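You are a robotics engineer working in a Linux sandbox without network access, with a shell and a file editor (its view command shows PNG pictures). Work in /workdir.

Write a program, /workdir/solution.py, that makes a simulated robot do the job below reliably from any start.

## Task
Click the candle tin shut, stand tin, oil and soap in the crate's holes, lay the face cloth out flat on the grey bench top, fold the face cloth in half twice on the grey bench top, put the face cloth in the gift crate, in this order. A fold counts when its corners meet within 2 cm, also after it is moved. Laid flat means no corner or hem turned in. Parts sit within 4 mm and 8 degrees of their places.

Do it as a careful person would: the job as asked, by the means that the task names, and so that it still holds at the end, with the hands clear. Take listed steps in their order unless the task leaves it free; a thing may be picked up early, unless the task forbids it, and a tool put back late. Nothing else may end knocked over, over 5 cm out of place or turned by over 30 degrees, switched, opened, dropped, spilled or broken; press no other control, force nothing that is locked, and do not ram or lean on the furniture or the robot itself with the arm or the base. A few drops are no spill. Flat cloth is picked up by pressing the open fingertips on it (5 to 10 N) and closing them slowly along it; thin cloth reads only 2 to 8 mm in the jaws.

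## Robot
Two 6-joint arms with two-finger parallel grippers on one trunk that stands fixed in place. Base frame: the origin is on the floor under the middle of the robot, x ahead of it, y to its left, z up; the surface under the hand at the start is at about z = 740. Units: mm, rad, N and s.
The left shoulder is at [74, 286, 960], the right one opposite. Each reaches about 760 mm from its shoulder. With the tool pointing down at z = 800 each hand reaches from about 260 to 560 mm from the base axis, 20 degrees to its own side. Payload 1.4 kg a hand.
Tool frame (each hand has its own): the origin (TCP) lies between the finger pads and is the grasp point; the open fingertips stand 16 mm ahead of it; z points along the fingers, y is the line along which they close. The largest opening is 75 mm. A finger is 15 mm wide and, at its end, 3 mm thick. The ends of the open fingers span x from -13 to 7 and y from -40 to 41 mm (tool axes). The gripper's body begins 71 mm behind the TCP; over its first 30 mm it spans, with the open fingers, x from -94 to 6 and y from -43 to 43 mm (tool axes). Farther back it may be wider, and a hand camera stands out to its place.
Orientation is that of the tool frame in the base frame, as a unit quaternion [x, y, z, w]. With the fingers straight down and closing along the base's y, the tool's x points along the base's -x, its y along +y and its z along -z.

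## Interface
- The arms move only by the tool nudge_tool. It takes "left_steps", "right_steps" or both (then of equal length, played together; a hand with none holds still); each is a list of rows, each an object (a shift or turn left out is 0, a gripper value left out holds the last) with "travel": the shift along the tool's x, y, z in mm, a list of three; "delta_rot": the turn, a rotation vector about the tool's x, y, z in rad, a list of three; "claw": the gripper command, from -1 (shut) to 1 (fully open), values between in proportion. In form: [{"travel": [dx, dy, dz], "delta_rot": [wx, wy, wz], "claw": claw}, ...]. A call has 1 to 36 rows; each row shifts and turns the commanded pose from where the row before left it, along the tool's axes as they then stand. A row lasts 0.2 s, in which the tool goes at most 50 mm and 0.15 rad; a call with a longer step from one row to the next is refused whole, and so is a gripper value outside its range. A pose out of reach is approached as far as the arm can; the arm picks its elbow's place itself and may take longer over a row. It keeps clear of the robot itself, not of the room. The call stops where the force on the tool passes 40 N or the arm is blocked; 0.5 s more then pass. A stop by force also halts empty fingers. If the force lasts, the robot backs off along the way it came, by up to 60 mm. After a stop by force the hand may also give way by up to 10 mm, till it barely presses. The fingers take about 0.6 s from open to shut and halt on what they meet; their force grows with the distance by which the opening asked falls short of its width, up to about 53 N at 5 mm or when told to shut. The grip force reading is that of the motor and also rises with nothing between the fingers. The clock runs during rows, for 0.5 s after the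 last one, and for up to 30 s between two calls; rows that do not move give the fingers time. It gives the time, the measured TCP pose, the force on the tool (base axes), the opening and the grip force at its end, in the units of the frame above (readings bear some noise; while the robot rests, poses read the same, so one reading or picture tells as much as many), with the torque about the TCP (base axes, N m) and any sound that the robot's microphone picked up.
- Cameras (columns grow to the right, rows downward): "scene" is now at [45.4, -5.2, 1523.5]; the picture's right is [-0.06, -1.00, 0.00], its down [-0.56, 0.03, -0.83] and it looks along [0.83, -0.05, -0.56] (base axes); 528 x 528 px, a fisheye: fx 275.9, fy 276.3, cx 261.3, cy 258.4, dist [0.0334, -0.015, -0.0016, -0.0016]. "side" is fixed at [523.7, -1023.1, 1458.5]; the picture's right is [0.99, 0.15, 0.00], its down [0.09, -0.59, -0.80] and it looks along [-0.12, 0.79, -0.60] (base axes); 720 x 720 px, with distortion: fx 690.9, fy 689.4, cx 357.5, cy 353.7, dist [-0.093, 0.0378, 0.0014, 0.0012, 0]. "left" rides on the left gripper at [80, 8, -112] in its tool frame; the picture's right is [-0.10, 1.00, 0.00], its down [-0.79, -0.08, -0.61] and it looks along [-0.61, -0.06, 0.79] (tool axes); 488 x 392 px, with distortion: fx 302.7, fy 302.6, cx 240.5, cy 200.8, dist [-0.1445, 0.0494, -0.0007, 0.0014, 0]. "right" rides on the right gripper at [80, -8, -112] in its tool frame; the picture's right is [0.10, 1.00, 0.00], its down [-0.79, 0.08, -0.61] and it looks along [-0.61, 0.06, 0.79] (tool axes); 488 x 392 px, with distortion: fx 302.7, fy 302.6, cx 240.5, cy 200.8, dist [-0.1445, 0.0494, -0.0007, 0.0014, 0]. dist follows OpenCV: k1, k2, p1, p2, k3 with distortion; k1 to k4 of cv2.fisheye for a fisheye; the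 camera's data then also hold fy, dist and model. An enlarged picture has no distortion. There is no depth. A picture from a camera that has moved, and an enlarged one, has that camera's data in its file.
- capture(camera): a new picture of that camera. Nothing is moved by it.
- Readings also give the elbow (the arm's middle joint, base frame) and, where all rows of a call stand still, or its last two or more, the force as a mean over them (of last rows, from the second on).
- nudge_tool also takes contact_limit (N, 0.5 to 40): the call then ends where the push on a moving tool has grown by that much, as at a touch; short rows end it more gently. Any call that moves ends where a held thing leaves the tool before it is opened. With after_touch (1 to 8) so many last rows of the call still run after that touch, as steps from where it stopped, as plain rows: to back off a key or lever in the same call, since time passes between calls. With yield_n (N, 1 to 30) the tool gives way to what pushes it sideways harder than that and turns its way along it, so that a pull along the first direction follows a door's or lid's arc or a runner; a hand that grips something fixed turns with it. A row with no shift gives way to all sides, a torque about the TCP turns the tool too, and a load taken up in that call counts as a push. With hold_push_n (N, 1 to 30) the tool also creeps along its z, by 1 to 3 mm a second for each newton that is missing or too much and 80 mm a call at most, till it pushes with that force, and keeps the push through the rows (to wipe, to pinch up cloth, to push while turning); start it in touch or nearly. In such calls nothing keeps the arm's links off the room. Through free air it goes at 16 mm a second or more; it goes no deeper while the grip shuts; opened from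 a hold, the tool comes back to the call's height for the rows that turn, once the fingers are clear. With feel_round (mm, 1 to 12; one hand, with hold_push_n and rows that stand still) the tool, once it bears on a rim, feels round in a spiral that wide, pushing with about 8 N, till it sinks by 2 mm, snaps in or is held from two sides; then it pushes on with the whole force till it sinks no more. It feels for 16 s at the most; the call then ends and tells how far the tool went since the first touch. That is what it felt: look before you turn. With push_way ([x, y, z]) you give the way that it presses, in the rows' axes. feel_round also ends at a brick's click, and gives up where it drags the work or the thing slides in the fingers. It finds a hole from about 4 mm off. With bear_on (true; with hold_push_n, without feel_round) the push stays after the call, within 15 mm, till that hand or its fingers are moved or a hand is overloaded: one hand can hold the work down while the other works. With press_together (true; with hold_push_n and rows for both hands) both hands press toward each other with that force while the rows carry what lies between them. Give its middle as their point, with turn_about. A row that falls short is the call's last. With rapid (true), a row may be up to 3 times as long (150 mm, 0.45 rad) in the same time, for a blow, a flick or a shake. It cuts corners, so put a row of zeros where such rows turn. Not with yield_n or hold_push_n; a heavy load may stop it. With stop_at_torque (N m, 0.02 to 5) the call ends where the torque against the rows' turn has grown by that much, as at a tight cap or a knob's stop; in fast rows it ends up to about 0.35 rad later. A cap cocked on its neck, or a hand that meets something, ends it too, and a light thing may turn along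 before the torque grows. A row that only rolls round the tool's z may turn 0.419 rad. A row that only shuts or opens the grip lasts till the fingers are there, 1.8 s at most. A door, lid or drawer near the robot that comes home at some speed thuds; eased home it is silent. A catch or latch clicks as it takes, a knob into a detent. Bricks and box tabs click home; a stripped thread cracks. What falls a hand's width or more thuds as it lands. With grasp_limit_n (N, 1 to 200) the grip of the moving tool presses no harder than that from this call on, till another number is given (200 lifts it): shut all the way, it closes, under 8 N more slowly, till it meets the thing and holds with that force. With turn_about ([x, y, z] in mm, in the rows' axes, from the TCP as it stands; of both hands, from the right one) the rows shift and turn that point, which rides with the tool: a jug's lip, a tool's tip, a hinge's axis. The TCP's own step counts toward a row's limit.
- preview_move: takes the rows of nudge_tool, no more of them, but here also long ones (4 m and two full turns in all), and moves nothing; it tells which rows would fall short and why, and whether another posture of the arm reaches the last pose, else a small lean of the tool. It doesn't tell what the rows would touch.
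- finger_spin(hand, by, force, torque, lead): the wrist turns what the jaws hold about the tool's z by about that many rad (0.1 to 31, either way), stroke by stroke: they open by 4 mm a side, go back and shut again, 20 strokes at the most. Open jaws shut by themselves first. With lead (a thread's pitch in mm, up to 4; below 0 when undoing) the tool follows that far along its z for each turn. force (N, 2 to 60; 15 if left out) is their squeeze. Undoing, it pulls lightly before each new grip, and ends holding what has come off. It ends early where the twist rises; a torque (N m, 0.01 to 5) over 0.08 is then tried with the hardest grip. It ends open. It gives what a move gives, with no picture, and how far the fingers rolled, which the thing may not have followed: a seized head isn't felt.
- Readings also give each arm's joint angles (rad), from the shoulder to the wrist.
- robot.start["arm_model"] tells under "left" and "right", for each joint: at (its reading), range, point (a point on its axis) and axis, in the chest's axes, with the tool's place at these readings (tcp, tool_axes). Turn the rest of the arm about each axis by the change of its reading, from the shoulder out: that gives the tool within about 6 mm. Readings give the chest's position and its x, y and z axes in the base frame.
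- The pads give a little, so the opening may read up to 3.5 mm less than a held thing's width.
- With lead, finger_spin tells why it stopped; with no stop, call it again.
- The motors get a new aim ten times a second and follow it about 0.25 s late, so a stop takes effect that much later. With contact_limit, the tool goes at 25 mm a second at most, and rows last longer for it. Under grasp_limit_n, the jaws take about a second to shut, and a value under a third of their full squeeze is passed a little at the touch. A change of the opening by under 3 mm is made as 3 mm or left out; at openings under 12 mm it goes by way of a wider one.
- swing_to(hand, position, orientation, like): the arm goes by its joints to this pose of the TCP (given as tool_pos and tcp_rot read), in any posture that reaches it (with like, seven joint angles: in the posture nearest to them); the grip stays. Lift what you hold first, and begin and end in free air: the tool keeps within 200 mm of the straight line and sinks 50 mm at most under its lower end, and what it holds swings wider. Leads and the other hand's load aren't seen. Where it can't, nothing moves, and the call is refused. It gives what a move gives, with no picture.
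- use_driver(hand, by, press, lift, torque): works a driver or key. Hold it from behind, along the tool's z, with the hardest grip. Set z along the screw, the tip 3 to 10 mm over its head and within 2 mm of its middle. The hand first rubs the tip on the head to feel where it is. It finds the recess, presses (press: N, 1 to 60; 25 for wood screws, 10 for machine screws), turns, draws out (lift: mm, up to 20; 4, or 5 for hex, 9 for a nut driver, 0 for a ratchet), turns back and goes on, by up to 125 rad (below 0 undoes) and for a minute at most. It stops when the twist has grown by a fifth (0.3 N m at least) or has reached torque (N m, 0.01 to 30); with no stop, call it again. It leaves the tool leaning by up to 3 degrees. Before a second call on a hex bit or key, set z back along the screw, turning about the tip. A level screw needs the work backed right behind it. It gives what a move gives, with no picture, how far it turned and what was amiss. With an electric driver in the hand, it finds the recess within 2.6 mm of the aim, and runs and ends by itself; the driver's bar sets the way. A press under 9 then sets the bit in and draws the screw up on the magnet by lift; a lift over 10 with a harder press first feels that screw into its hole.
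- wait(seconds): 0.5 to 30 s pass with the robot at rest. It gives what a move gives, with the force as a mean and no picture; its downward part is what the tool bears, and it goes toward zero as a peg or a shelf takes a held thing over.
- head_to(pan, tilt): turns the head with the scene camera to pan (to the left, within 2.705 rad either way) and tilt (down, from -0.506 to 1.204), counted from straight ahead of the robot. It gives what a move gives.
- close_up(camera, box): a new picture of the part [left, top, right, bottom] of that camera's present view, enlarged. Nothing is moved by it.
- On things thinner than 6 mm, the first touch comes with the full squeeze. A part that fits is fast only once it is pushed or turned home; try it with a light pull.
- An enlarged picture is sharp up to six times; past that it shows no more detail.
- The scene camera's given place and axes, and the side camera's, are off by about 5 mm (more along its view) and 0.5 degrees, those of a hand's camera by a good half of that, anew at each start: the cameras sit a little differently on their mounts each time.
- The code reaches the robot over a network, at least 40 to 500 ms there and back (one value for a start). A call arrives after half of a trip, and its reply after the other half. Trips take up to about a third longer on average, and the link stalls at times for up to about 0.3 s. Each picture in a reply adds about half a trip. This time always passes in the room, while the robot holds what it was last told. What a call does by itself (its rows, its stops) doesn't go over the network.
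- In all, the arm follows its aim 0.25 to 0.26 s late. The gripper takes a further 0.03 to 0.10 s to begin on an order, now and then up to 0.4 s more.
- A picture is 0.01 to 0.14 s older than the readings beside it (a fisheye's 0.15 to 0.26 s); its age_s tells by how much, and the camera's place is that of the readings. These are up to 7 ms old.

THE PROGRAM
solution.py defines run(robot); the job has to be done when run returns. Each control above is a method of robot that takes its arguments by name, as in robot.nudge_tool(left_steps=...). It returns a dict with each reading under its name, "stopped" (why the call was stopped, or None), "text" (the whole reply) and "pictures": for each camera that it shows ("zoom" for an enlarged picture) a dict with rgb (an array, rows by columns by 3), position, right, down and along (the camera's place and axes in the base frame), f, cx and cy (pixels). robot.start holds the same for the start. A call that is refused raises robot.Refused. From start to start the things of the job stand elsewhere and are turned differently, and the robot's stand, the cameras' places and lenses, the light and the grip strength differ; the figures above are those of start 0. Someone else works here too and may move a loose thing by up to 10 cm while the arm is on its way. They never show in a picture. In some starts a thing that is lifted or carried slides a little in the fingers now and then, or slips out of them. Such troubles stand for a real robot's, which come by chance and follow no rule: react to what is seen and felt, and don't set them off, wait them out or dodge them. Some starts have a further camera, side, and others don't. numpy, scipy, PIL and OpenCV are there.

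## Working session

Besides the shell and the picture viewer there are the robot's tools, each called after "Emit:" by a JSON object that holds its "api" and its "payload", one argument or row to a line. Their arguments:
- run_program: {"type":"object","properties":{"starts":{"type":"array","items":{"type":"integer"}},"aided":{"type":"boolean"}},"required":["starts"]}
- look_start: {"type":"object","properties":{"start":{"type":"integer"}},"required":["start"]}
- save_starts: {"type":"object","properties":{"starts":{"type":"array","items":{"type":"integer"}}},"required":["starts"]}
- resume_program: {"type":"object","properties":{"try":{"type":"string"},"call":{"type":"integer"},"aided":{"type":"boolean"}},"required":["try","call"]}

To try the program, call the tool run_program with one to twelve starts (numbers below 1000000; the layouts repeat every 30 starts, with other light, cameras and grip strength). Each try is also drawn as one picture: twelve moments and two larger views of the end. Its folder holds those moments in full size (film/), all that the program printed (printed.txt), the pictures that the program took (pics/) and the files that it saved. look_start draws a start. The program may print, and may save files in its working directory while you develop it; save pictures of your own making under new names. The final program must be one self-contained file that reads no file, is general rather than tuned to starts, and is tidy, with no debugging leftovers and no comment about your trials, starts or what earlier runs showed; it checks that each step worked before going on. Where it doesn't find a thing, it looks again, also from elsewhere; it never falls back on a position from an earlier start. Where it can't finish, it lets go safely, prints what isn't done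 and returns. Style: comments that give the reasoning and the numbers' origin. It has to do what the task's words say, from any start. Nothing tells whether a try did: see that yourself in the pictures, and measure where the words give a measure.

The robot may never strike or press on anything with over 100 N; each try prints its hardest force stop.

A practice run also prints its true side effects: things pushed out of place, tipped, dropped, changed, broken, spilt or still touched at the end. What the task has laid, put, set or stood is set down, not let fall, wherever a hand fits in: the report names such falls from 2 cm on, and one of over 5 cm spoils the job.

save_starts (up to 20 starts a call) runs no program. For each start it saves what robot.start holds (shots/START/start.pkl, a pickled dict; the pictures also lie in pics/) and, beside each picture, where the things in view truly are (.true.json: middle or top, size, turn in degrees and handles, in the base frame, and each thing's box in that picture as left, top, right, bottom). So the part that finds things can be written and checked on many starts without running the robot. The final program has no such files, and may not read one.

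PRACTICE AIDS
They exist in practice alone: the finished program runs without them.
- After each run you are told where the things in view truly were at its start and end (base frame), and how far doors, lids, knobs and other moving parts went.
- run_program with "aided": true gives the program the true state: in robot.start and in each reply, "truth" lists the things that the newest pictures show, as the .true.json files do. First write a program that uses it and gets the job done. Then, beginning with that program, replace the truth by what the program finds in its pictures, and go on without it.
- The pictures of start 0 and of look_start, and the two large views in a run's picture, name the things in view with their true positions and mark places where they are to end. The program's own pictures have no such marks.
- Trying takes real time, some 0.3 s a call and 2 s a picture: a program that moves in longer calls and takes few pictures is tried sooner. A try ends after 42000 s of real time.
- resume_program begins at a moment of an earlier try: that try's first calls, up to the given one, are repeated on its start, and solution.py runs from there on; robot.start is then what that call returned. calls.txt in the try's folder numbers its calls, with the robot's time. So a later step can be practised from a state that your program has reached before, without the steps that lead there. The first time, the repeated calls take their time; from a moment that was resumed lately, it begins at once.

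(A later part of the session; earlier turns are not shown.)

```bash
cd /workdir && cat src/55_cloth_sight.py
```

```text
# -------------------------------------------------------- seeing the cloth
CLOTH = 296.0                       # the length of its side, measured lying flat
LAYER = 6.0                         # how much each layer adds to a stack's height

# A corner of the outline: its place, the directions of the two edges that leave it (the cloth lies
# anticlockwise of the first), their angle, how much it looks like a real one, and where it is on the rim.
Corner = namedtuple("Corner", "xy first second angle merit index")


def fitted_line(points):
    centre = points.mean(0)
    return centre, np.linalg.svd(points - centre, full_matrices=False)[2][0]


def crossing(a, b):
    return a[0] + a[1] * cross2(b[0] - a[0], b[1]) / (cross2(a[1], b[1]) + 1e-9)


def cloth_mask(view):
    """The cloth's pixels; they end where its colour has fallen to half."""
    pink = view.mask("pink") & view.over_bench(120)
    found, labels = blobs(cv2.morphologyEx(pink.astype(np.uint8), cv2.MORPH_OPEN, np.ones((3, 3))))
    if not found or found[0][0] < 60:
        raise Trouble("the cloth is not to be seen")
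    pink, strength = labels == found[0][2], view.tones[1]
    nearby = cv2.dilate(np.minimum(strength, np.median(strength[pink])) * pink, np.ones((5, 5)))
    found, labels = blobs(pink & (strength > 0.5 * nearby))
    return labels == found[0][2]


def border(mask):
    """The smoothed outline of a mask's largest part."""
    contours = cv2.findContours(mask.astype(np.uint8), cv2.RETR_EXTERNAL, cv2.CHAIN_APPROX_NONE)[0]
    return gaussian_filter1d(max(contours, key=len)[:, 0].astype(float), 1.5, axis=0, mode="wrap")


class Outline:
    """The cloth in plan, for a stack of so many layers. `rim` runs anticlockwise round it, a point
    every 2 mm. Its foot lies where the picture's outline, cast on its bottom and on its top, overlaps."""

    def __init__(self, view, layers=1, floor=TABLE):
        self.view, self.mask = view, cloth_mask(view)
        contour = border(self.mask)
        self.whole = view.within(contour, 2).all()
        casts = [view.on_level(contour, floor + z)[:, :2] for z in (1, layers * LAYER - 1)]
        low = casts[0].min(0) - 5
        shape = np.ceil(np.minimum(casts[0].max(0) + 5 - low, 1000) * 2).astype(int)[::-1]
        foot, top = [cv2.fillPoly(np.zeros(shape, np.uint8), [np.int32((cast - low) * 16)], 1, shift=3) for cast in casts]
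        rim = border(foot & top) / 2 + low
        twice = cross2(rim, np.roll(rim, -1, 0))
        self.area = abs(twice.sum()) / 2
        self.centre = twice @ (rim + np.roll(rim, -1, 0)) / (3 * twice.sum())
        self.rim = along_loop(rim if twice.sum() > 0 else rim[::-1], 2.0)[0]

    def solids(self):
        """Boxes round five slices of it: a low skirt each, and a core as high as a loose heap."""
        _, size, yaw = cv2.minAreaRect(self.rim.astype(np.float32))
        frame = standing(self.centre, np.radians(yaw + 90 * (size[1] > size[0])))
        x, y, _ = apply(inv(frame), at_height(self.rim, TABLE)).T
        cuts, boxes = np.linspace(x.min(), x.max(), 6), []
        for low, high in zip(cuts, cuts[1:]):
            across = y[(x >= low - 1) & (x <= high + 1)]
            boxes.append(solid(frame, (low, high), (across.min(), across.max()), (0, 16)))
            if np.ptp(across) > 36:
                boxes.append(solid(frame, np.clip((low, high), cuts[0] + 15, cuts[-1] - 15),
                                   (across.min() + 15, across.max() - 15), (0, 45)))
        return boxes

    def along(self, first, last):
        return self.rim[np.arange(first, last + 1) % len(self.rim)]

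    @cached_property
    def relief(self):
        """How fast the shade changes within the cloth (a share per mm); zero where it lies flat."""
        scale = self.view.scale(at_height(self.centre, TABLE))
        inner = (depth_in(self.mask) > 3 * scale).astype(np.float32)
        shade = np.log(self.view.tones[2] + 0.05)
        shade = cv2.GaussianBlur(shade * inner, (0, 0), 2 * scale) / (cv2.GaussianBlur(inner, (0, 0), 2 * scale) + 1e-6)
        return np.hypot(*np.gradient(shade)) * scale * (depth_in(self.mask) > 5 * scale)

    def roughness(self, xy, radius):
        around = xy + np.concatenate([ring(r, 0, n=24)[:, :2] for r in np.arange(3, radius, 3)])
        return np.percentile(self.view.sample(self.relief, self.view.pixels(at_height(around, TABLE + LAYER))), 95)

    @cached_property
    def corners(self):
        """A real corner is pointed, has straight edges, and mostly lies flat; a fold's end is round."""
        ahead, behind = np.roll(self.rim, -11, 0) - self.rim, np.roll(self.rim, 11, 0) - self.rim
        bend = wrap(bearing(ahead) - bearing(-behind))
        peaks = (bend > 0.6) & (bend >= np.max([np.roll(bend, k) for k in range(-10, 11)], 0))
        found = []
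        for i in np.nonzero(peaks)[0]:
            sides = [self.along(i + 4, i + 20), self.along(i - 20, i - 4)[::-1]]
            lines = [fitted_line(side) for side in sides]
            first, second = [way * np.sign(way @ (side[-1] - side[0])) for (_, way), side in zip(lines, sides)]
            angle, apex = (bearing(second) - bearing(first)) % (2 * np.pi), crossing(*lines)
            near = self.along(i - 6, i + 6)
            point = near[np.argmin(near @ unit(first + second))]
            blunt = norm(apex - point) * np.sin(angle / 2)
            wavy = max(cross2(side - centre, way).std() for side, (centre, way) in zip(sides, lines))
            rough = self.roughness(point + 30 * unit(first + second), 28)
            merit = norm(point - self.centre) / 60 - blunt / 3 - wavy / 2 - min(rough / 0.03, 1) - 4 * max(angle - 1.7, 0)
            found.append(Corner(point + 1.5 * unit(apex - point), first, second, angle, merit, i))
            DEBUG.setdefault("feat", {})[i] = (blunt, wavy, rough)  #D
        return found

    @cached_property
    def quad(self):
        """Where on the rim its four outermost corners are, anticlockwise."""
        yaw = np.radians(cv2.minAreaRect(self.rim.astype(np.float32))[2])
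        return np.argmax(heading(yaw + np.pi / 4 + np.arange(4) * np.pi / 2) @ self.rim.T, 1)

    def edge(self, first, last):
        """The rim between two of its points."""
        return self.along(first, first + (last - first) % len(self.rim))

    @cached_property
    def edges(self):
        return [self.edge(a, b) for a, b in zip(self.quad, np.roll(self.quad, -1))]

    @cached_property
    def sides(self):
        return np.array([norm(edge[-1] - edge[0]) for edge in self.edges])

    def lies_flat(self, slack=14):
        """A corner or hem turned in, or a pleat, would shorten a side or cost area."""
        points = self.rim[self.quad]
        square = [any(norm(c.xy - p) < 8 and abs(c.angle - np.pi / 2) < 0.3 for c in self.corners) for p in points]
        return (self.whole and all(square) and self.area > 0.96 * CLOTH ** 2 and self.sides.min() > CLOTH - slack
                and abs(norm(points[0] - points[2]) - norm(points[1] - points[3])) < 2 * slack)


def look_at_cloth(rig, layers=1, floor=TABLE):
    """The cloth's outline, with both arms out of the way."""
    rig.park()
    rig.note(rig.robot.wait(seconds=0.5))
    rough = Outline(rig.overview())
    low, high = rough.rim.min(0), rough.rim.max(0)
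    outline = Outline(rig.close_view(at_height((low + high) / 2, TABLE), norm(rough.rim - (low + high) / 2).max() + 45),
                      layers, floor)
    rig.cloth = outline.solids()
    show_cloth(rig, outline)  #D
    return outline


def lying_corner(view, guess, ahead, aside, top=LAYER):
    """Where a corner that lies on the bench is, within 25 mm of a guess. `ahead` and `aside` point out
    of the cloth across its two edges, and `top` is its thickness. A hidden edge stays as guessed."""
    mask, corner, steps = cloth_mask(view), np.array(guess, float), np.arange(-25, 25, 0.5)
    for out, along in ((ahead, aside), (aside, ahead)) * 2:
        # An edge that faces the camera shows its foot against the bench, one that faces away its top.
        z = TABLE + (1.0 if (view.eye[:2] - corner) @ out > 0 else top)
        across = corner - np.arange(6, 34, 3)[:, None, None] * along + steps[:, None] * out
        pixels = view.pixels(at_height(across, z))
        cloth = view.sample(mask, pixels) > 0.5
        bench = (view.sample(view.screened, pixels) == 0) & view.within(pixels) & ~cloth
        ends = [np.nonzero(row)[0][-1] for row in cloth if row.any()]
        ends = [k for k, row in zip(ends, bench[cloth.any(1)]) if row[k + 1:k + 7].sum() == 6]
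        if len(ends) >= 3:
            corner += out * np.percentile(steps[ends], 70)      # of staggered layers, the outermost
    return corner


def top_corner(view, envelope, ahead, aside, top):
    """The corner of a stack's top layer, which lies `top` above the bench and up to 40 mm within
    the corner of the whole stack. It is evenly lit, and shades what lies beside it."""
    shade, corner, steps = np.log(view.rgb[..., 0] + 8), np.array(envelope, float), np.arange(-40, 14, 0.25)
    for (out, along), first in zip(((ahead, aside), (aside, ahead)) * 2, (30, 12, 7, 7)):
        corner += out * ((envelope - corner) @ out)
        across = corner - np.arange(first, first + 14)[:, None, None] * along + steps[:, None] * out
        profile = gaussian_filter1d(np.median(view.sample(shade, view.pixels(at_height(across, TABLE + top))), 0), 1.5)
        drops = np.nonzero(profile[:-8] - profile[8:] > 0.05)[0]
        if len(drops):
            corner += out * steps[drops[0] + 7]
    return corner


def overhead(rig, arm, point, beside):
    """The pose that puts a hand's camera as nearly straight above a point as the arm reaches, with
    the point showing above the fingertips, and how far off the vertical that is; or None."""
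    rng, n = np.random.default_rng(5), 12000
    way, off = bearing(point - arm_base(arm.side)), 260 * rng.uniform(0, 1, n) ** 2
    R = tool(way + rng.uniform(-2.1, 2.1, n), rng.uniform(-0.6, 0.5, n), rng.uniform(-0.8, 0.8, n))
    T = pose(point + at_height(-off[:, None] * heading(way), 230) - R @ arm.mount[:3, 3], R)
    across, down, along = apply(inv(T @ arm.mount), [point])[:, 0].T
    good = (abs(across / along) < 0.4) & (abs(down / along + 0.36) < 0.07) & (arm.slack(T) > 0.1)
    T, off = T[good], off[good]
    for k in np.argsort(off / 15 + abs(arm.joints(T) - arm.joints(arm.T)).max(-1))[:80]:
        if rig.room(arm, T[k], None, beside) > 20:
            return T[k], off[k]
    return None, np.inf


def look_down(rig, points):
    """The hand cameras' views of a point for each given arm. From straight above, no layer hides
    one that sticks out beneath it, and their heights don't matter."""
    goals = {arm: arm.rest for arm in rig.arms}
    for arm, point in points.items():
        goals[arm], off = overhead(rig, arm, point, goals[rig.other(arm)])
        log("look down", arm.name, off)  #D
        if goals[arm] is None:
            raise Trouble("no hand can look at the cloth's corner")
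    rig.travel(goals)
    return [rig.hand_close_view(arm, point, 115) for arm, point in points.items()]
```

```bash
cd /workdir && cat src/52_crate.py src/80_job.py src/15_things.py
```

```text
# ------------------------------------------------------- sliding the crate
# Where the crate's holes or bay are out of reach, or it stands where the cloth is to be folded, a
# hand pinches its wall and slides it over the bench. At the end it is slid back.
WALL_OPENING = 19.0

Drag = namedtuple("Drag", "arm grip path blocking cost")


def wall_grips():
    """TCP poses in the crate's frame with the jaws across a wall and the fingertips above the block."""
    x, y = CRATE.X - CRATE.WALL / 2, CRATE.Y - CRATE.WALL / 2
    spots = [((along * x, side * y), 0.0) for side in (1, -1) for along in (-0.8, -0.4, 0, 0.35, 0.78)]
    spots += [((side * x, along * y), np.pi / 2) for side in (1, -1) for along in (-0.72, -0.35, 0, 0.35, 0.72)]
    grips = [(at_height(xy, CRATE.BLOCK_TOP + 3), tool(line + way, tilt))
             for xy, line in spots for way in (0, np.pi) for tilt in (0, 0.3, 0.55, 0.75, 0.9)]
    return np.array([pose(tips - FINGERTIP * R[:, 2] + 6 * abs(R[2, 0]) * UP, R) for tips, R in grips])


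def swept(path):
    return [solid(T, (-CRATE.X, CRATE.X), (-CRATE.Y, CRATE.Y), (-10, 100)) for T in path]


def overhang(rig, crates):
    """How far the crate, at each of these poses, stands out beyond the bench's edges."""
    return (abs(apply(inv(rig.bench) @ crates, CRATE.hulls[0][:4])[..., :2]) - BENCH).max((-1, -2))


def cloth_points(rig):
    return np.array([at_height((x, y) + turn(2, yaw)[:2, :2] @ p, TABLE + 10) for x, y, yaw, a, b, *_ in rig.cloth
                     for p in along_loop(rectangle(a, b, 0)[:, :2], 25)[0]]).reshape(-1, 3)


def plan_drag(rig, goals, costs):
    """The cheapest straight slide of the crate to one of the goals, or None. Loose things that it
    would meet cost extra, as they have to be moved first; cloth on the bench must not be met."""
    crate, grips = rig.places[CRATE], wall_grips()
    loose = [thing for thing in rig.places if thing is not CRATE and not is_seated(rig, thing)]
    cloth = cloth_points(rig)
    cloth = cloth[:0] if len(cloth) and distance(cloth.mean(0), swept([crate])) < 0 else cloth
    costs = costs + norm((goals - crate)[:, :3, 3]) / 500 + abs(wrap(yaw_of(goals) - yaw_of(crate))) / 2
    costs = np.where(overhang(rig, goals) < max(overhang(rig, crate), -12) + 2, costs, np.inf)
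    # A grip near the line through the crate's middle has the least twist to bear.
    tilts = np.arcsin(norm(grips[:, :2, 2]))
    choices = {}
    for arm in rig.arms:
        within = np.nonzero(np.minimum(arm.slack(crate @ grips), arm.slack(backed(crate @ grips, 25, 30))) > 0.04)[0]
        room = rig.room(arm, crate @ grips[within], WALL_OPENING, rig.other(arm).rest,
                        rig.things() + rig.cloth + [rig.wall()]) if len(within) else np.zeros(0)
        choices[arm] = within[room > 1.5]
    best = Drag(None, None, None, None, np.inf)
    for goal, cost in sorted(zip(goals, costs), key=lambda pair: pair[1])[:400]:
        if cost >= best.cost:
            break
        path = np.concatenate([crate[None], between(crate, goal, int(rows_needed(crate, goal, 30)) + 2)])

        def met(points, radius):
            return distance(points, swept(path[1:])) < np.minimum(distance(points, swept(path[:1])) - 2, radius + 25)

        blocking = [thing for thing in loose if met(apply(rig.places[thing], thing.middle), 1.3 * thing.radius)]
        for arm, ks in choices.items() if not met(cloth, 0).any() else ():
            lever = abs(cross2(grips[ks, :2, 3], unit((inv(crate) @ goal)[:2, 3])))
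            slack = arm.slack(path[:, None] @ grips[ks]).min(0)
            total = cost + 0.8 * len(blocking) + 0.5 * tilts[ks] + lever / 300 + np.where(slack > 0.04, 0, np.inf)
            solids = rig.things(but=[thing for thing in rig.places if thing not in loose or thing in blocking])
            for k in np.argsort(total)[:4]:
                if total[k] < best.cost and rig.room(arm, path @ grips[ks[k]], WALL_OPENING, rig.other(arm).rest,
                                                     solids + [rig.wall()]).min() > 8:
                    best = Drag(arm, grips[ks[k]], path, blocking, total[k])
    return best if best.arm else None


def nearby_crates(rig):
    """Poses that the crate might be slid to."""
    rng, crate, n = np.random.default_rng(4), rig.places[CRATE], 8000
    size = rng.uniform(0.15, 1, n)
    return pose(crate[:3, 3] + at_height(rng.normal(0, 190, (n, 2)) * size[:, None], 0),
                turn(2, yaw_of(crate) + rng.uniform(-1.3, 1.3, n) * size))


def slide_crate(rig, goals, costs):
    """Slides the crate to the best of the goals; if a loose thing is in the way, moves that instead."""
    drag = plan_drag(rig, goals, costs)
    if drag is None:
        raise NoWay("the crate cannot be slid to a better place")
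    if drag.blocking:
        return move_thing(rig, drag.blocking[0], rig.places[drag.blocking[0]][:3, 3], swept(drag.path))
    arm, crate = drag.arm, rig.places[CRATE]
    log("drag", arm.name, fmt(crate @ drag.grip), fmt(crate), "->", fmt(drag.path[-1]), drag.cost)  #D
    T = crate @ drag.grip
    rig.travel({arm: backed(T, 25, 30), rig.other(arm): rig.other(arm).rest}, WALL_OPENING)
    view = rig.hand_view(arm)
    if fit_edges(view, CRATE, crate, PLACED, rig.things(but=[CRATE]) + rig.cloth, None, 4).share < 0.35:
        raise Trouble("the crate is not where it was")
    rig.crate_home = crate if rig.crate_home is None else rig.crate_home
    seated = [thing for thing in (TIN, OIL, SOAP) if is_seated(rig, thing)]
    try:
        rig.move({arm: backed(T, 8, 14)}, 20)
        if settle(rig, arm, T, contact_limit=8):
            raise Trouble("the fingers met something at the crate's wall")
        rig.still([arm], [-1, None], grasp_limit_n=200)
        log("wall", arm.opening, arm.force)  #D
        if not 1.5 < arm.opening < CRATE.WALL + 3:
            raise Trouble("the crate's wall is not in the fingers")
        hold = inv(crate) @ arm.T
        rig.move({arm: drag.path[1:] @ hold}, 16)
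        rig.move({arm: drag.path[-1] @ hold}, 16)
        log("dragged", arm.opening, arm.force, fmt(arm.T @ inv(hold)))  #D
        rig.places[CRATE] = standing((arm.T @ inv(hold))[:2, 3], yaw_of(arm.T @ inv(hold)))
        rig.places.update({thing: seat_of(rig, thing) for thing in seated})
    finally:
        rig.still([arm], [claw_for(WALL_OPENING), None])
        rig.move({arm: [backed(arm.T, 8, 18), backed(arm.T, 25, 35)]}, 15)


def beyond_reach(crates, points, reach):
    """By how much points of the crate, at each of its poses, are farther than `reach` from both arms."""
    spots = apply(crates, at_height(points, 0))[..., :2]
    return np.maximum(np.min([norm(spots - arm_base(side)[:2]) for side in (1, -1)], 0) - reach, 0).sum(-1)


def restore_crate(rig):
    """Slides the crate back, if it has been moved, to well within the 5 cm and 30 degrees allowed."""
    for _ in range(5):
        look_round(rig, [])
        home, crate = rig.crate_home, rig.places[CRATE]
        if home is None or norm((crate - home)[:3, 3]) < 25 and abs(wrap(yaw_of(crate) - yaw_of(home))) < 0.25:
            return
        goals = np.concatenate([between(crate, home, 30)[15:], nearby_crates(rig)])
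        try:
            slide_crate(rig, goals, norm((goals - home)[:, :3, 3]) / 25 + 4 * abs(wrap(yaw_of(goals) - yaw_of(home))))
        except Trouble as trouble:
            log("trouble", trouble)  #D
            continue
    raise Trouble("the crate is not back in its place")


# ------------------------------------------------------------------ the job

def loose_things(rig):
    return [OIL, SOAP] + ([TIN] if rig.lid_on else [OPEN_TIN, LID])


def clear_cloth(rig, rng):
    """Carries the cloth away from the crate and the small things, lifting it straight up from them."""
    outline = look_at_cloth(rig)
    try:
        home = apply(flat_sites(rig)[0][0], (135, 0, 0))[:2]
    except Trouble:
        home = apply(rig.bench, (0, 250, 0))[:2]
    corners = sorted(outline.corners, key=lambda c: rng.normal(0, 0.3) - c.merit)[:5]
    for clearance, corner in product((80, 45, 22), corners):
        carry = plan_corner_lay(rig, corner, home, 0.0, clearance)
        if carry:
            log_carry(carry)  #D
            return carry.run(APART)
    raise Trouble("the cloth cannot be moved out of the way")


def cover_tin(rig):
    """Puts the lid on the tin; or first brings the one that is the harder to reach nearer."""
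    places = {LID: rig.places[LID], OPEN_TIN: shifted(rig.places[OPEN_TIN], UP * LID_SEAT)}
    plan = plan_transfer(rig, LID, [places[OPEN_TIN]], most_tilt=0.45)
    if plan and plan.cost < 0.75:
        return carry_to(rig, LID, plan, put_lid_on)
    aloft = {thing: shifted(T, UP * 80) for thing, T in places.items()}
    plans = {LID: plan_transfer(rig, LID, [aloft[LID]]),
             OPEN_TIN: plan_transfer(rig, LID, [places[OPEN_TIN]], start=aloft[OPEN_TIN])}
    easy, hard = sorted(places, key=lambda thing: plans[thing].cost if plans[thing] else np.inf)
    move_thing(rig, hard, at_height([350, np.clip(places[easy][1, 3], -300, 300)], 0))


def stand_in_hole(rig, thing):
    """Puts a thing in its hole; or first nearer to the hand that reaches the hole; or slides the
    crate so that its holes come within reach. Tilted by more than 31 degrees, a hand's camera is
    too low to see a hole well."""
    seat = seat_of(rig, thing)
    side = min((1, -1), key=lambda side: norm(seat[:3, 3] - arm_base(side)))
    handy = arm_base(side) + 330 * unit(seat[:3, 3] - arm_base(side))
    start = standing(handy, bearing(handy - arm_base(side)), TABLE + 100)
    holes = [HOLES[other.name] for other in (TIN, OIL, SOAP) if not is_seated(rig, other)]
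    for tilt in (0.55, 0.65, 1.0):
        plan, fresh = [plan_transfer(rig, thing, [seat], start=T, most_tilt=tilt) for T in (None, start)]
        if plan and (not fresh or plan.cost < fresh.cost + 0.6):
            return carry_to(rig, thing, plan, insert)
        if fresh:
            return move_thing(rig, thing, handy)
        goals = nearby_crates(rig)
        costs = beyond_reach(goals, holes, 560) / 25
        if beyond_reach(rig.places[CRATE], holes, 560) > 20 and plan_drag(rig, goals, costs):
            return slide_crate(rig, goals, costs)
    raise NoWay(f"no hand can stand the {thing.name} in its hole")


def fill_crate(rig, rng):
    """Shuts the tin and stands the three things in their holes. Each round looks afresh and does
    the next thing that is needed, so whatever went wrong or was moved is simply done again."""
    last = None
    for _ in range(24):
        try:
            missing = look_round(rig, loose_things(rig))
            todo = [thing for thing in (TIN, OIL, SOAP) if not is_seated(rig, thing)]
            if not todo:
                return
            if missing or isinstance(last, NoWay):
                last = None
                clear_cloth(rig, rng)
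            elif not rig.lid_on:
                cover_tin(rig)
            elif not rig.tin_shut:
                press_lid(rig)
            else:
                stand_in_hole(rig, todo[0])
        except Trouble as trouble:
            log("trouble", trouble)  #D
            last = trouble
        budget()  #D
    raise last or Trouble("the things are not all in their holes")


# ------------------------------------------------------------------ things

def ring(radius, z, at=(0, 0), n=48):
    return at_height(at + radius * heading(np.arange(n) * 2 * np.pi / n), z)


def rectangle(half_x, half_y, z, at=(0, 0)):
    return at_height(at + np.array([(-1, -1), (1, -1), (1, 1), (-1, 1)]) * (half_x, half_y), z)


def rounded_cube(size, r):
    grid = np.stack(np.meshgrid(*[(0, 0.4, 1)] * 3), -1).reshape(-1, 3)[1:]
    corner = size / 2 - r + r * unit(grid)
    return np.vstack([corner * (a, b, c) for a in (-1, 1) for b in (-1, 1) for c in (-1, 1)]) + UP * size / 2


def along_loop(corners, spacing):
    """Evenly spaced points on a closed polygon, and its direction at each."""
    sides = np.roll(corners, -1, 0) - corners
    ends = np.cumsum(norm(sides))
    n = max(int(ends[-1] / spacing), 8)
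    at = (np.arange(n) + 0.5) * ends[-1] / n
    i = np.searchsorted(ends, at)
    return corners[i] + sides[i] - unit(sides[i]) * (ends[i] - at)[:, None], unit(sides[i])


class Thing:
    """A rigid thing; its frame is at the middle of its foot. `hulls` are its convex pieces, which
    make its outline in a picture, and `lines` the closed edges that may show within that outline."""

    def __init__(self, name, colour, hulls, lines=(), square=False, glass=False):
        self.name, self.colour, self.hulls, self.lines = name, colour, hulls, lines
        self.square, self.glass = square, glass
        corners = np.vstack(hulls)
        self.radius, self.height = corners[:, 0].max(), corners[:, 2].max()
        self.middle = UP * self.height / 2

    def bodies(self, T):
        return [apply(T, hull) for hull in self.hulls]

    def solids(self, T):
        r = self.radius
        if self.square:
            return [solid(T, (-r, r), (-r, r), (0, self.height))]
        if lean_of(T) > 0.6:
            return [solid(standing(T[:2, 3], bearing(T[:2, 2]), T[2, 3]), (0, self.height), (-r, r), (-r, r))]
        return [solid(T, z=(0, self.height), radius=r)]

    def spheres(self):
        reach = self.radius * (1.3 if self.square else 1.0) - 3
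        centres = np.vstack([ring(reach, z, n=12) for z in (3, self.height / 2, self.height - 3)])
        return np.c_[centres, np.full(len(centres), 3.0)]


class Crate(Thing):
    """The crate's x points from the cloth's bay to the block with the holes."""
    X, Y, RIM, WALL, FLOOR = 142.0, 102.0, 40.0, 6.0, 5.0
    BLOCK_X, BLOCK_TOP = 60.0, 22.0

    def __init__(self):
        x, y, w, top = self.X, self.Y, self.WALL, self.BLOCK_TOP
        block = rectangle((x - w - self.BLOCK_X) / 2, y - w, top, ((x - w + self.BLOCK_X) / 2, 0))
        lines = [rectangle(x, y, self.RIM), rectangle(x - w, y - w, self.RIM), block,
                 ring(27.75, top, HOLES["tin"]), ring(14.75, top, HOLES["oil"]),
                 rectangle(17.8, 17.8, top, HOLES["soap"])]
        super().__init__("crate", "wood", [np.vstack([rectangle(x, y, 0), lines[0]])], lines)

    def solids(self, T):
        x, y, w, high = self.X, self.Y, self.WALL, (0, self.RIM)
        return [solid(T, (-x, x), (-y, y), (0, self.FLOOR)),
                solid(T, (self.BLOCK_X, x), (-y, y), (0, self.BLOCK_TOP)),
                solid(T, (-x, w - x), (-y, y), high), solid(T, (x - w, x), (-y, y), high),
                solid(T, (-x, x), (-y, w - y), high), solid(T, (-x, x), (y - w, y), high)]


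# All sizes, and the holes' places in the crate's frame, were measured in enlarged pictures.
# The holes leave 0.75 mm all round each thing.
HOLES = {"tin": np.array([98.0, 60.0]), "oil": np.array([98.0, -7.0]), "soap": np.array([98.0, -66.0])}
CRATE = Crate()
BAY = np.array([(CRATE.BLOCK_X - CRATE.X + CRATE.WALL) / 2, 0.0, CRATE.FLOOR])
LID_SEAT = 40.0                     # the height of the lid's rim on the shut tin
TIN_BODY = np.vstack([ring(26.1, 0), ring(26.85, 0.8), ring(26.85, 40.3)])
LID_SKIN = np.vstack([ring(27.7, 0), ring(27.7, 12.1), ring(26.8, 13.0)])
LID = Thing("lid", "copper", [LID_SKIN])
OPEN_TIN = Thing("open tin", "copper", [TIN_BODY, np.vstack([ring(25.8, 40), ring(25.8, 49.5)])], [ring(23.85, 50)])
TIN = Thing("tin", "copper", [TIN_BODY, LID_SKIN + UP * LID_SEAT])
OIL = Thing("oil", "blue", [np.vstack([ring(12.8, 0), ring(13.8, 1), ring(13.8, 51), ring(8.3, 60)]),
                            np.vstack([ring(9.65, 62), ring(9.65, 75.1), ring(8.8, 76)])], glass=True)
SOAP = Thing("soap", "green", [rounded_cube(34, 2.1)], square=True)
BENCH = np.array([265.0, 540.0])    # half its depth and length; its frame's x points to the wall
BENCH_TOP = Thing("bench", "grey", [rectangle(*BENCH, 0)])
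```

```bash
cd /workdir && cat src/30_robot.py
```

```text
# --------------------------------------------------------------- the robot
ROW_TRAVEL, ROW_TURN, CALL_ROWS = 44.0, 0.135, 36       # a little under a row's limits
CLEARANCE = 22.0                                        # kept from everything on the way


def slight(x):
    """The pose made of a small shift x[:3] and turn x[3:]."""
    return pose(x[..., :3], rotmat(x[..., 3:]))


def slightness(T):
    return np.concatenate([T[..., :3, 3], rotvec(T[..., :3, :3])], -1)


def between(A, B, n):
    """n poses in a straight line from A (left out) to B."""
    s = np.arange(1, n + 1)[:, None] / n
    return pose(A[:3, 3] + s * (B - A)[:3, 3], A[:3, :3] @ rotmat(s * rotvec(A[:3, :3].T @ B[:3, :3])))


def rows_needed(A, B, step):
    return np.maximum(norm((B - A)[..., :3, 3]) / step,
                      norm(rotvec(np.swapaxes(A[..., :3, :3], -1, -2) @ B[..., :3, :3])) / ROW_TURN)


def claw_for(opening):
    return float(np.clip(2 * opening / WIDE_OPEN - 1, -1, 1))


class Arm:
    """What an arm's motors read and where it truly is. The two differ by `errors`: an offset of
    each joint (6), a shift of the arm's foot (3) and a shift and turn of its camera (6)."""

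    def __init__(self, name, side, start):
        self.name, self.side, self.errors = name, side, np.zeros(15)
        self.note(start)
        self.lens = start["pictures"][name]
        self.given_mount = inv(self.read) @ camera_pose(self.lens)
        self.held, self.grip = None, None       # a thing in the fingers, and its pose in the tool frame

    def note(self, reply):
        self.read = pose(reply[self.name + "_tool_pos"], Rotation.from_quat(reply[self.name + "_tcp_rot"]).as_matrix())
        self.opening, self.force = reply[self.name + "_grip_width"], np.array(reply[self.name + "_force"])

    def true(self, read, errors):
        return shifted(forward(self.side, inverse(self.side, read) + errors[:6])[-1], errors[6:9])

    def joints(self, T):
        """The readings at which the TCP is truly at T."""
        return inverse(self.side, shifted(T, -self.errors[6:9])) - self.errors[:6]

    def at_joints(self, q):
        return shifted(forward(self.side, q + self.errors[:6])[-1], self.errors[6:9])

    @property
    def T(self):
        return self.true(self.read, self.errors)

    @property
    def mount(self):
        return self.given_mount @ slight(self.errors[9:])

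    @property
    def rest(self):
        """Beside the robot, where the arm hides nothing from the head camera."""
        way = 1.4 * self.side
        return pose(arm_base(self.side) + at_height(200 * heading(way), 40), tool(way, 0.1))

    def slack(self, T):
        """How far (rad) the joints stay from their stops at T; below zero it is out of reach."""
        q = self.joints(T)
        return np.minimum(q - JOINT_RANGE[:, 0], JOINT_RANGE[:, 1] - q).min(-1)

    def hand(self, opening=None):
        """Spheres that cover the hand and what it holds, in the tool frame."""
        spheres = hand_spheres(self.side, self.opening if opening is None else opening)
        return np.vstack([spheres, moved_spheres(self.grip, self.held.spheres())]) if self.held else spheres

    def links(self, T):
        return link_spheres(self.side, shifted(T, -self.errors[6:9])) + np.r_[self.errors[6:9], 0]

    def body(self, T, opening=None):
        return np.concatenate([self.links(T), moved_spheres(T, self.hand(opening))], -2)


class Rig:
    """The robot, and what it knows of the room: the bench, and the places of the things on it."""

    def __init__(self, robot):
        self.robot = robot
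        self.arms = [Arm("left", 1, robot.start), Arm("right", -1, robot.start)]
        self.head_error, self.head_picture = np.zeros(6), None
        self.bench, self.places, self.cloth = None, {}, []
        self.lid_on, self.tin_shut, self.heard = False, False, ""
        self.crate_home = None                  # where the crate stood before it was slid
        self.time, self.truth, self.start = 0.0, robot.start.get("truth"), robot.start  #D
        DEBUG["rig"] = self  #D

    def other(self, arm):
        return self.arms[arm is self.arms[0]]

    def note(self, reply):
        for arm in self.arms:
            arm.note(reply)
        self.heard += str(reply.get("heard", ""))
        self.time, self.reply, self.truth = reply["time_s"], reply, reply.get("truth")  #D
        return reply

    # Pictures

    def picture(self, camera, box=None):
        if box is None:
            reply = self.robot.capture(camera=camera)
        else:
            reply = self.robot.close_up(camera=camera, box=[float(b) for b in box])
        self.truth = reply.get("truth")  #D
        return reply["pictures"][camera if box is None else "zoom"]

    def head_view(self, picture):
        return View(picture, camera_pose(picture) @ slight(self.head_error), self.bench)

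    def overview(self):
        self.head_picture = self.picture("scene")
        return self.head_view(self.head_picture)

    def close_view(self, point, half):
        """The head camera's enlarged picture of `half` mm all round a point."""
        return self.head_view(self.picture("scene", self.head_view(self.head_picture).box(point, half)))

    def hand_view(self, arm, box=None):
        picture = self.picture(arm.name, box)
        arm.read = camera_pose(picture) @ inv(arm.given_mount)
        return View(picture, arm.T @ arm.mount, self.bench, [apply(arm.T, h) for h in hand_hulls(arm.opening)])

    def hand_close_view(self, arm, point, half):
        """A hand camera's enlarged picture of `half` mm all round a point."""
        return self.hand_view(arm, View(arm.lens, arm.T @ arm.mount).box(point, half))

    # Room

    def furniture(self):
        x, y = BENCH
        return [solid(self.bench, (-x, x), (-y, y), (-60, 0)), self.wall()]

    def wall(self):
        """It stands right behind the bench."""
        return solid(self.bench, (BENCH[0], 900), (-2000, 2000), (-700, 900))

    def things(self, but=()):
        return [s for thing, T in self.places.items() if thing not in but for s in thing.solids(T)]

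    def room(self, arm, T, opening=None, beside=None, solids=None):
        """The least gap that an arm, with its TCP at T, keeps from the room (or the given solids),
        the robot's body and the other arm (whose TCP is at `beside`)."""
        body, other = arm.body(T, opening), self.other(arm)
        solids = self.furniture() + self.things() + self.cloth if solids is None else solids
        gaps = [gap(body, solids), gap(body[..., 4:, :], OWN_BODY), gap_between(body[..., :3, :], body[..., 12:, :]),
                apart(arm, T, other, other.T if beside is None else beside, opening)]
        return np.min(gaps, 0)

    # Motion

    def play(self, tracks, claws=None, **options):
        """Takes each hand through its true poses, one a row. Tells whether the robot stopped early."""
        steps = {}
        for arm, track in tracks.items():
            aims = np.concatenate([arm.read[None], forward(arm.side, arm.joints(np.asarray(track)))[-1]])
            moves = inv(aims[:-1]) @ aims[1:]
            steps[arm.name + "_steps"] = rows = [
                {"travel": m[:3, 3].tolist(), "delta_rot": rotvec(m[:3, :3]).tolist()} for m in moves]
            for row, claw in zip(rows, [] if claws is None else claws):
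                if claw is not None:
                    row["claw"] = float(claw)
        for first in range(0, len(rows), CALL_ROWS):
            reply = self.note(self.robot.nudge_tool(
                **{key: value[first:first + CALL_ROWS] for key, value in steps.items()}, **options))
            short = [key for key in reply if "out of reach" in key]
            if reply["stopped"] or short:
                log("   stop:", (reply["stopped"] or "")[:90], short, apart(self.arms[0], self.arms[0].T, self.arms[1], self.arms[1].T))  #D
                return True
        return False

    def move(self, goals, step=ROW_TRAVEL, opening=None, rest=0, **options):
        """Takes each hand in straight lines through its goal or list of goals, `step` mm a row,
        and lets it rest for so many rows. Tells whether the robot stopped early."""
        ways = {arm: np.concatenate([arm.T[None], np.reshape(goal, (-1, 4, 4))]) for arm, goal in goals.items()}
        counts = np.ceil(np.max([rows_needed(w[:-1], w[1:], step) for w in ways.values()], 0) + 1e-6).astype(int)
        tracks = {arm: np.concatenate([between(A, B, n) for A, B, n in zip(w, w[1:], counts)] + [w[-1:]] * rest)
                  for arm, w in ways.items()}
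        return self.play(tracks, [None if opening is None else claw_for(opening)], **options)

    def still(self, arms, claws, **options):
        """Rows that only work the fingers, or push."""
        rows = [{} if claw is None else {"claw": float(claw)} for claw in claws]
        return self.note(self.robot.nudge_tool(**{arm.name + "_steps": rows for arm in arms}, **options))

    def route(self, arm, start, goal, opening, beside):
        """Joint angles that lead to a goal, clear of everything; the shortest of straight, raised
        and random ways, or None. Near its ends a way may be as tight as they are."""
        ends = np.array([start, goal])
        low, high = JOINT_RANGE.T
        q0, q1 = arm.joints(ends)
        rng = np.random.default_rng(0)

        def raised(T, up):
            return np.clip(arm.joints(shifted(T, UP * up)), low + 0.05, high - 0.05)

        ways = [[q0, raised(start, a), raised(goal, b), q1] for a in (0, 40, 90, 150) for b in (0, 40, 90, 150)]
        for _ in range(80):
            a, b = raised(start, rng.uniform(0, 90)), raised(goal, rng.uniform(0, 90))
            via = a + (b - a) * rng.uniform(0.2, 0.8) + rng.normal(0, 0.3, 6) - (0, 0.3, 0, 0, 0, 0)
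            ways.append([q0, a, np.clip(via, low + 0.05, high - 0.05), b, q1])
        tight = np.minimum(self.room(arm, ends, opening, beside), CLEARANCE) - 2
        fallback, shortfall = None, CLEARANCE / 2
        for way in sorted(ways, key=lambda w: norm(np.diff(w, axis=0) * (3, 3, 2, 1, 1, 1)).sum()):
            fine = np.vstack([np.linspace(a, b, int(abs(b - a).max() / 0.02) + 2) for a, b in zip(way, way[1:])])
            T = arm.at_joints(fine[::2])
            wanted = (tight[:, None] + 0.3 * norm(T[:, :3, 3] - ends[:, None, :3, 3])).min(0)
            room = self.room(arm, T, opening, beside)
            short = (np.minimum(wanted, CLEARANCE) - room).max()
            if short <= 0:
                return fine
            if short < shortfall and room.min() >= min(tight.min(), CLEARANCE / 2):
                fallback, shortfall = fine, short
        return fallback

    def timed(self, arm, q, rows=0, step=ROW_TRAVEL):
        """One pose a row along joint angles, over at least so many rows."""
        T = arm.at_joints(q)
        gone = np.r_[0, np.cumsum(rows_needed(T[:-1], T[1:], step) + 1e-9)]
        at = np.linspace(0, gone[-1], max(rows, int(gone[-1]) + 1) + 1)[1:]
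        return arm.at_joints(np.stack([np.interp(at, gone, column) for column in q.T], -1))

    def together(self, goals, opening, step):
        """Tracks on which both hands go to their goals at once, or None."""
        ways = {arm: self.route(arm, arm.T, T, opening, self.other(arm).rest) for arm, T in goals.items()}
        if any(q is None for q in ways.values()):
            return None
        rows = max(len(self.timed(arm, q, 0, step)) for arm, q in ways.items())
        (a, A), (b, B) = tracks = [(arm, self.timed(arm, q, rows, step)) for arm, q in ways.items()]
        gaps = apart(a, np.r_[a.T[None], A], b, np.r_[b.T[None], B], opening)
        return [dict(tracks)] if gaps.min() > min(CLEARANCE, gaps[0] - 3, gaps[-1] - 3) else None

    def in_turn(self, legs, opening, step):
        """Tracks for a list of (arm, goal), one after the other, or None."""
        at, batches = {arm: arm.T for arm in self.arms}, []
        for arm, goal in legs:
            other = self.other(arm)
            if apart(arm, goal, other, at[other], opening) < 3:
                return None
            q = self.route(arm, at[arm], goal, opening, at[other])
            if q is None:
                return None
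            at[arm] = goal
            batches.append({arm: self.timed(arm, q, 0, step)})
        return batches

    def travel(self, goals, opening=None, step=ROW_TRAVEL):
        """Takes hands to their goals through free air: together where they keep apart, else in
        turn, and with a hand that is in the way sent to its rest first."""
        goals = {arm: T for arm, T in goals.items() if rows_needed(arm.T, T, step) > 0.3 or opening is not None}
        if not goals:
            return
        width = max([arm.opening for arm in goals] + [opening or 0])
        orders = [list(legs) for legs in permutations(goals.items())]
        orders += [[(self.other(legs[0][0]), self.other(legs[0][0]).rest)] + legs for legs in orders]
        batches = self.together(goals, width, step) if len(goals) == 2 else None
        for legs in orders:
            batches = batches or self.in_turn(legs, width, step)
        if not batches:
            raise Trouble("no clear way for the arms")
        for tracks in batches:
            if self.play(tracks, [claw_for(opening)] if opening is not None and set(tracks) <= set(goals) else None):
                raise Trouble("an arm was stopped on its way")

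    def park(self, *arms):
        self.travel({arm: arm.rest for arm in arms or self.arms})


def apart(a, A, b, B, opening=None):
    """The gap between two arms with their TCPs at A and B. Their links count as 25 mm thicker,
    since the robot itself halts arms that come near each other."""
    def body(arm, T, hand):
        return np.concatenate([arm.links(T) + (0, 0, 0, 12.5), moved_spheres(T, hand)], -2)

    shape = np.broadcast_shapes(A.shape, B.shape)
    A, B = (np.broadcast_to(T, shape).reshape(-1, 4, 4) for T in (A, B))
    rough = np.array([(-15, 0, -35, 95), (-50, 0, -100, 75), (65, 0, -118, 48)])
    gaps = gap_between(body(a, A, rough), body(b, B, rough))
    for i in np.nonzero(gaps < CLEARANCE)[0]:
        gaps[i] = gap_between(body(a, A[i], a.hand(opening)), body(b, B[i], b.hand(opening)))
    return gaps.reshape(shape[:-2])
```

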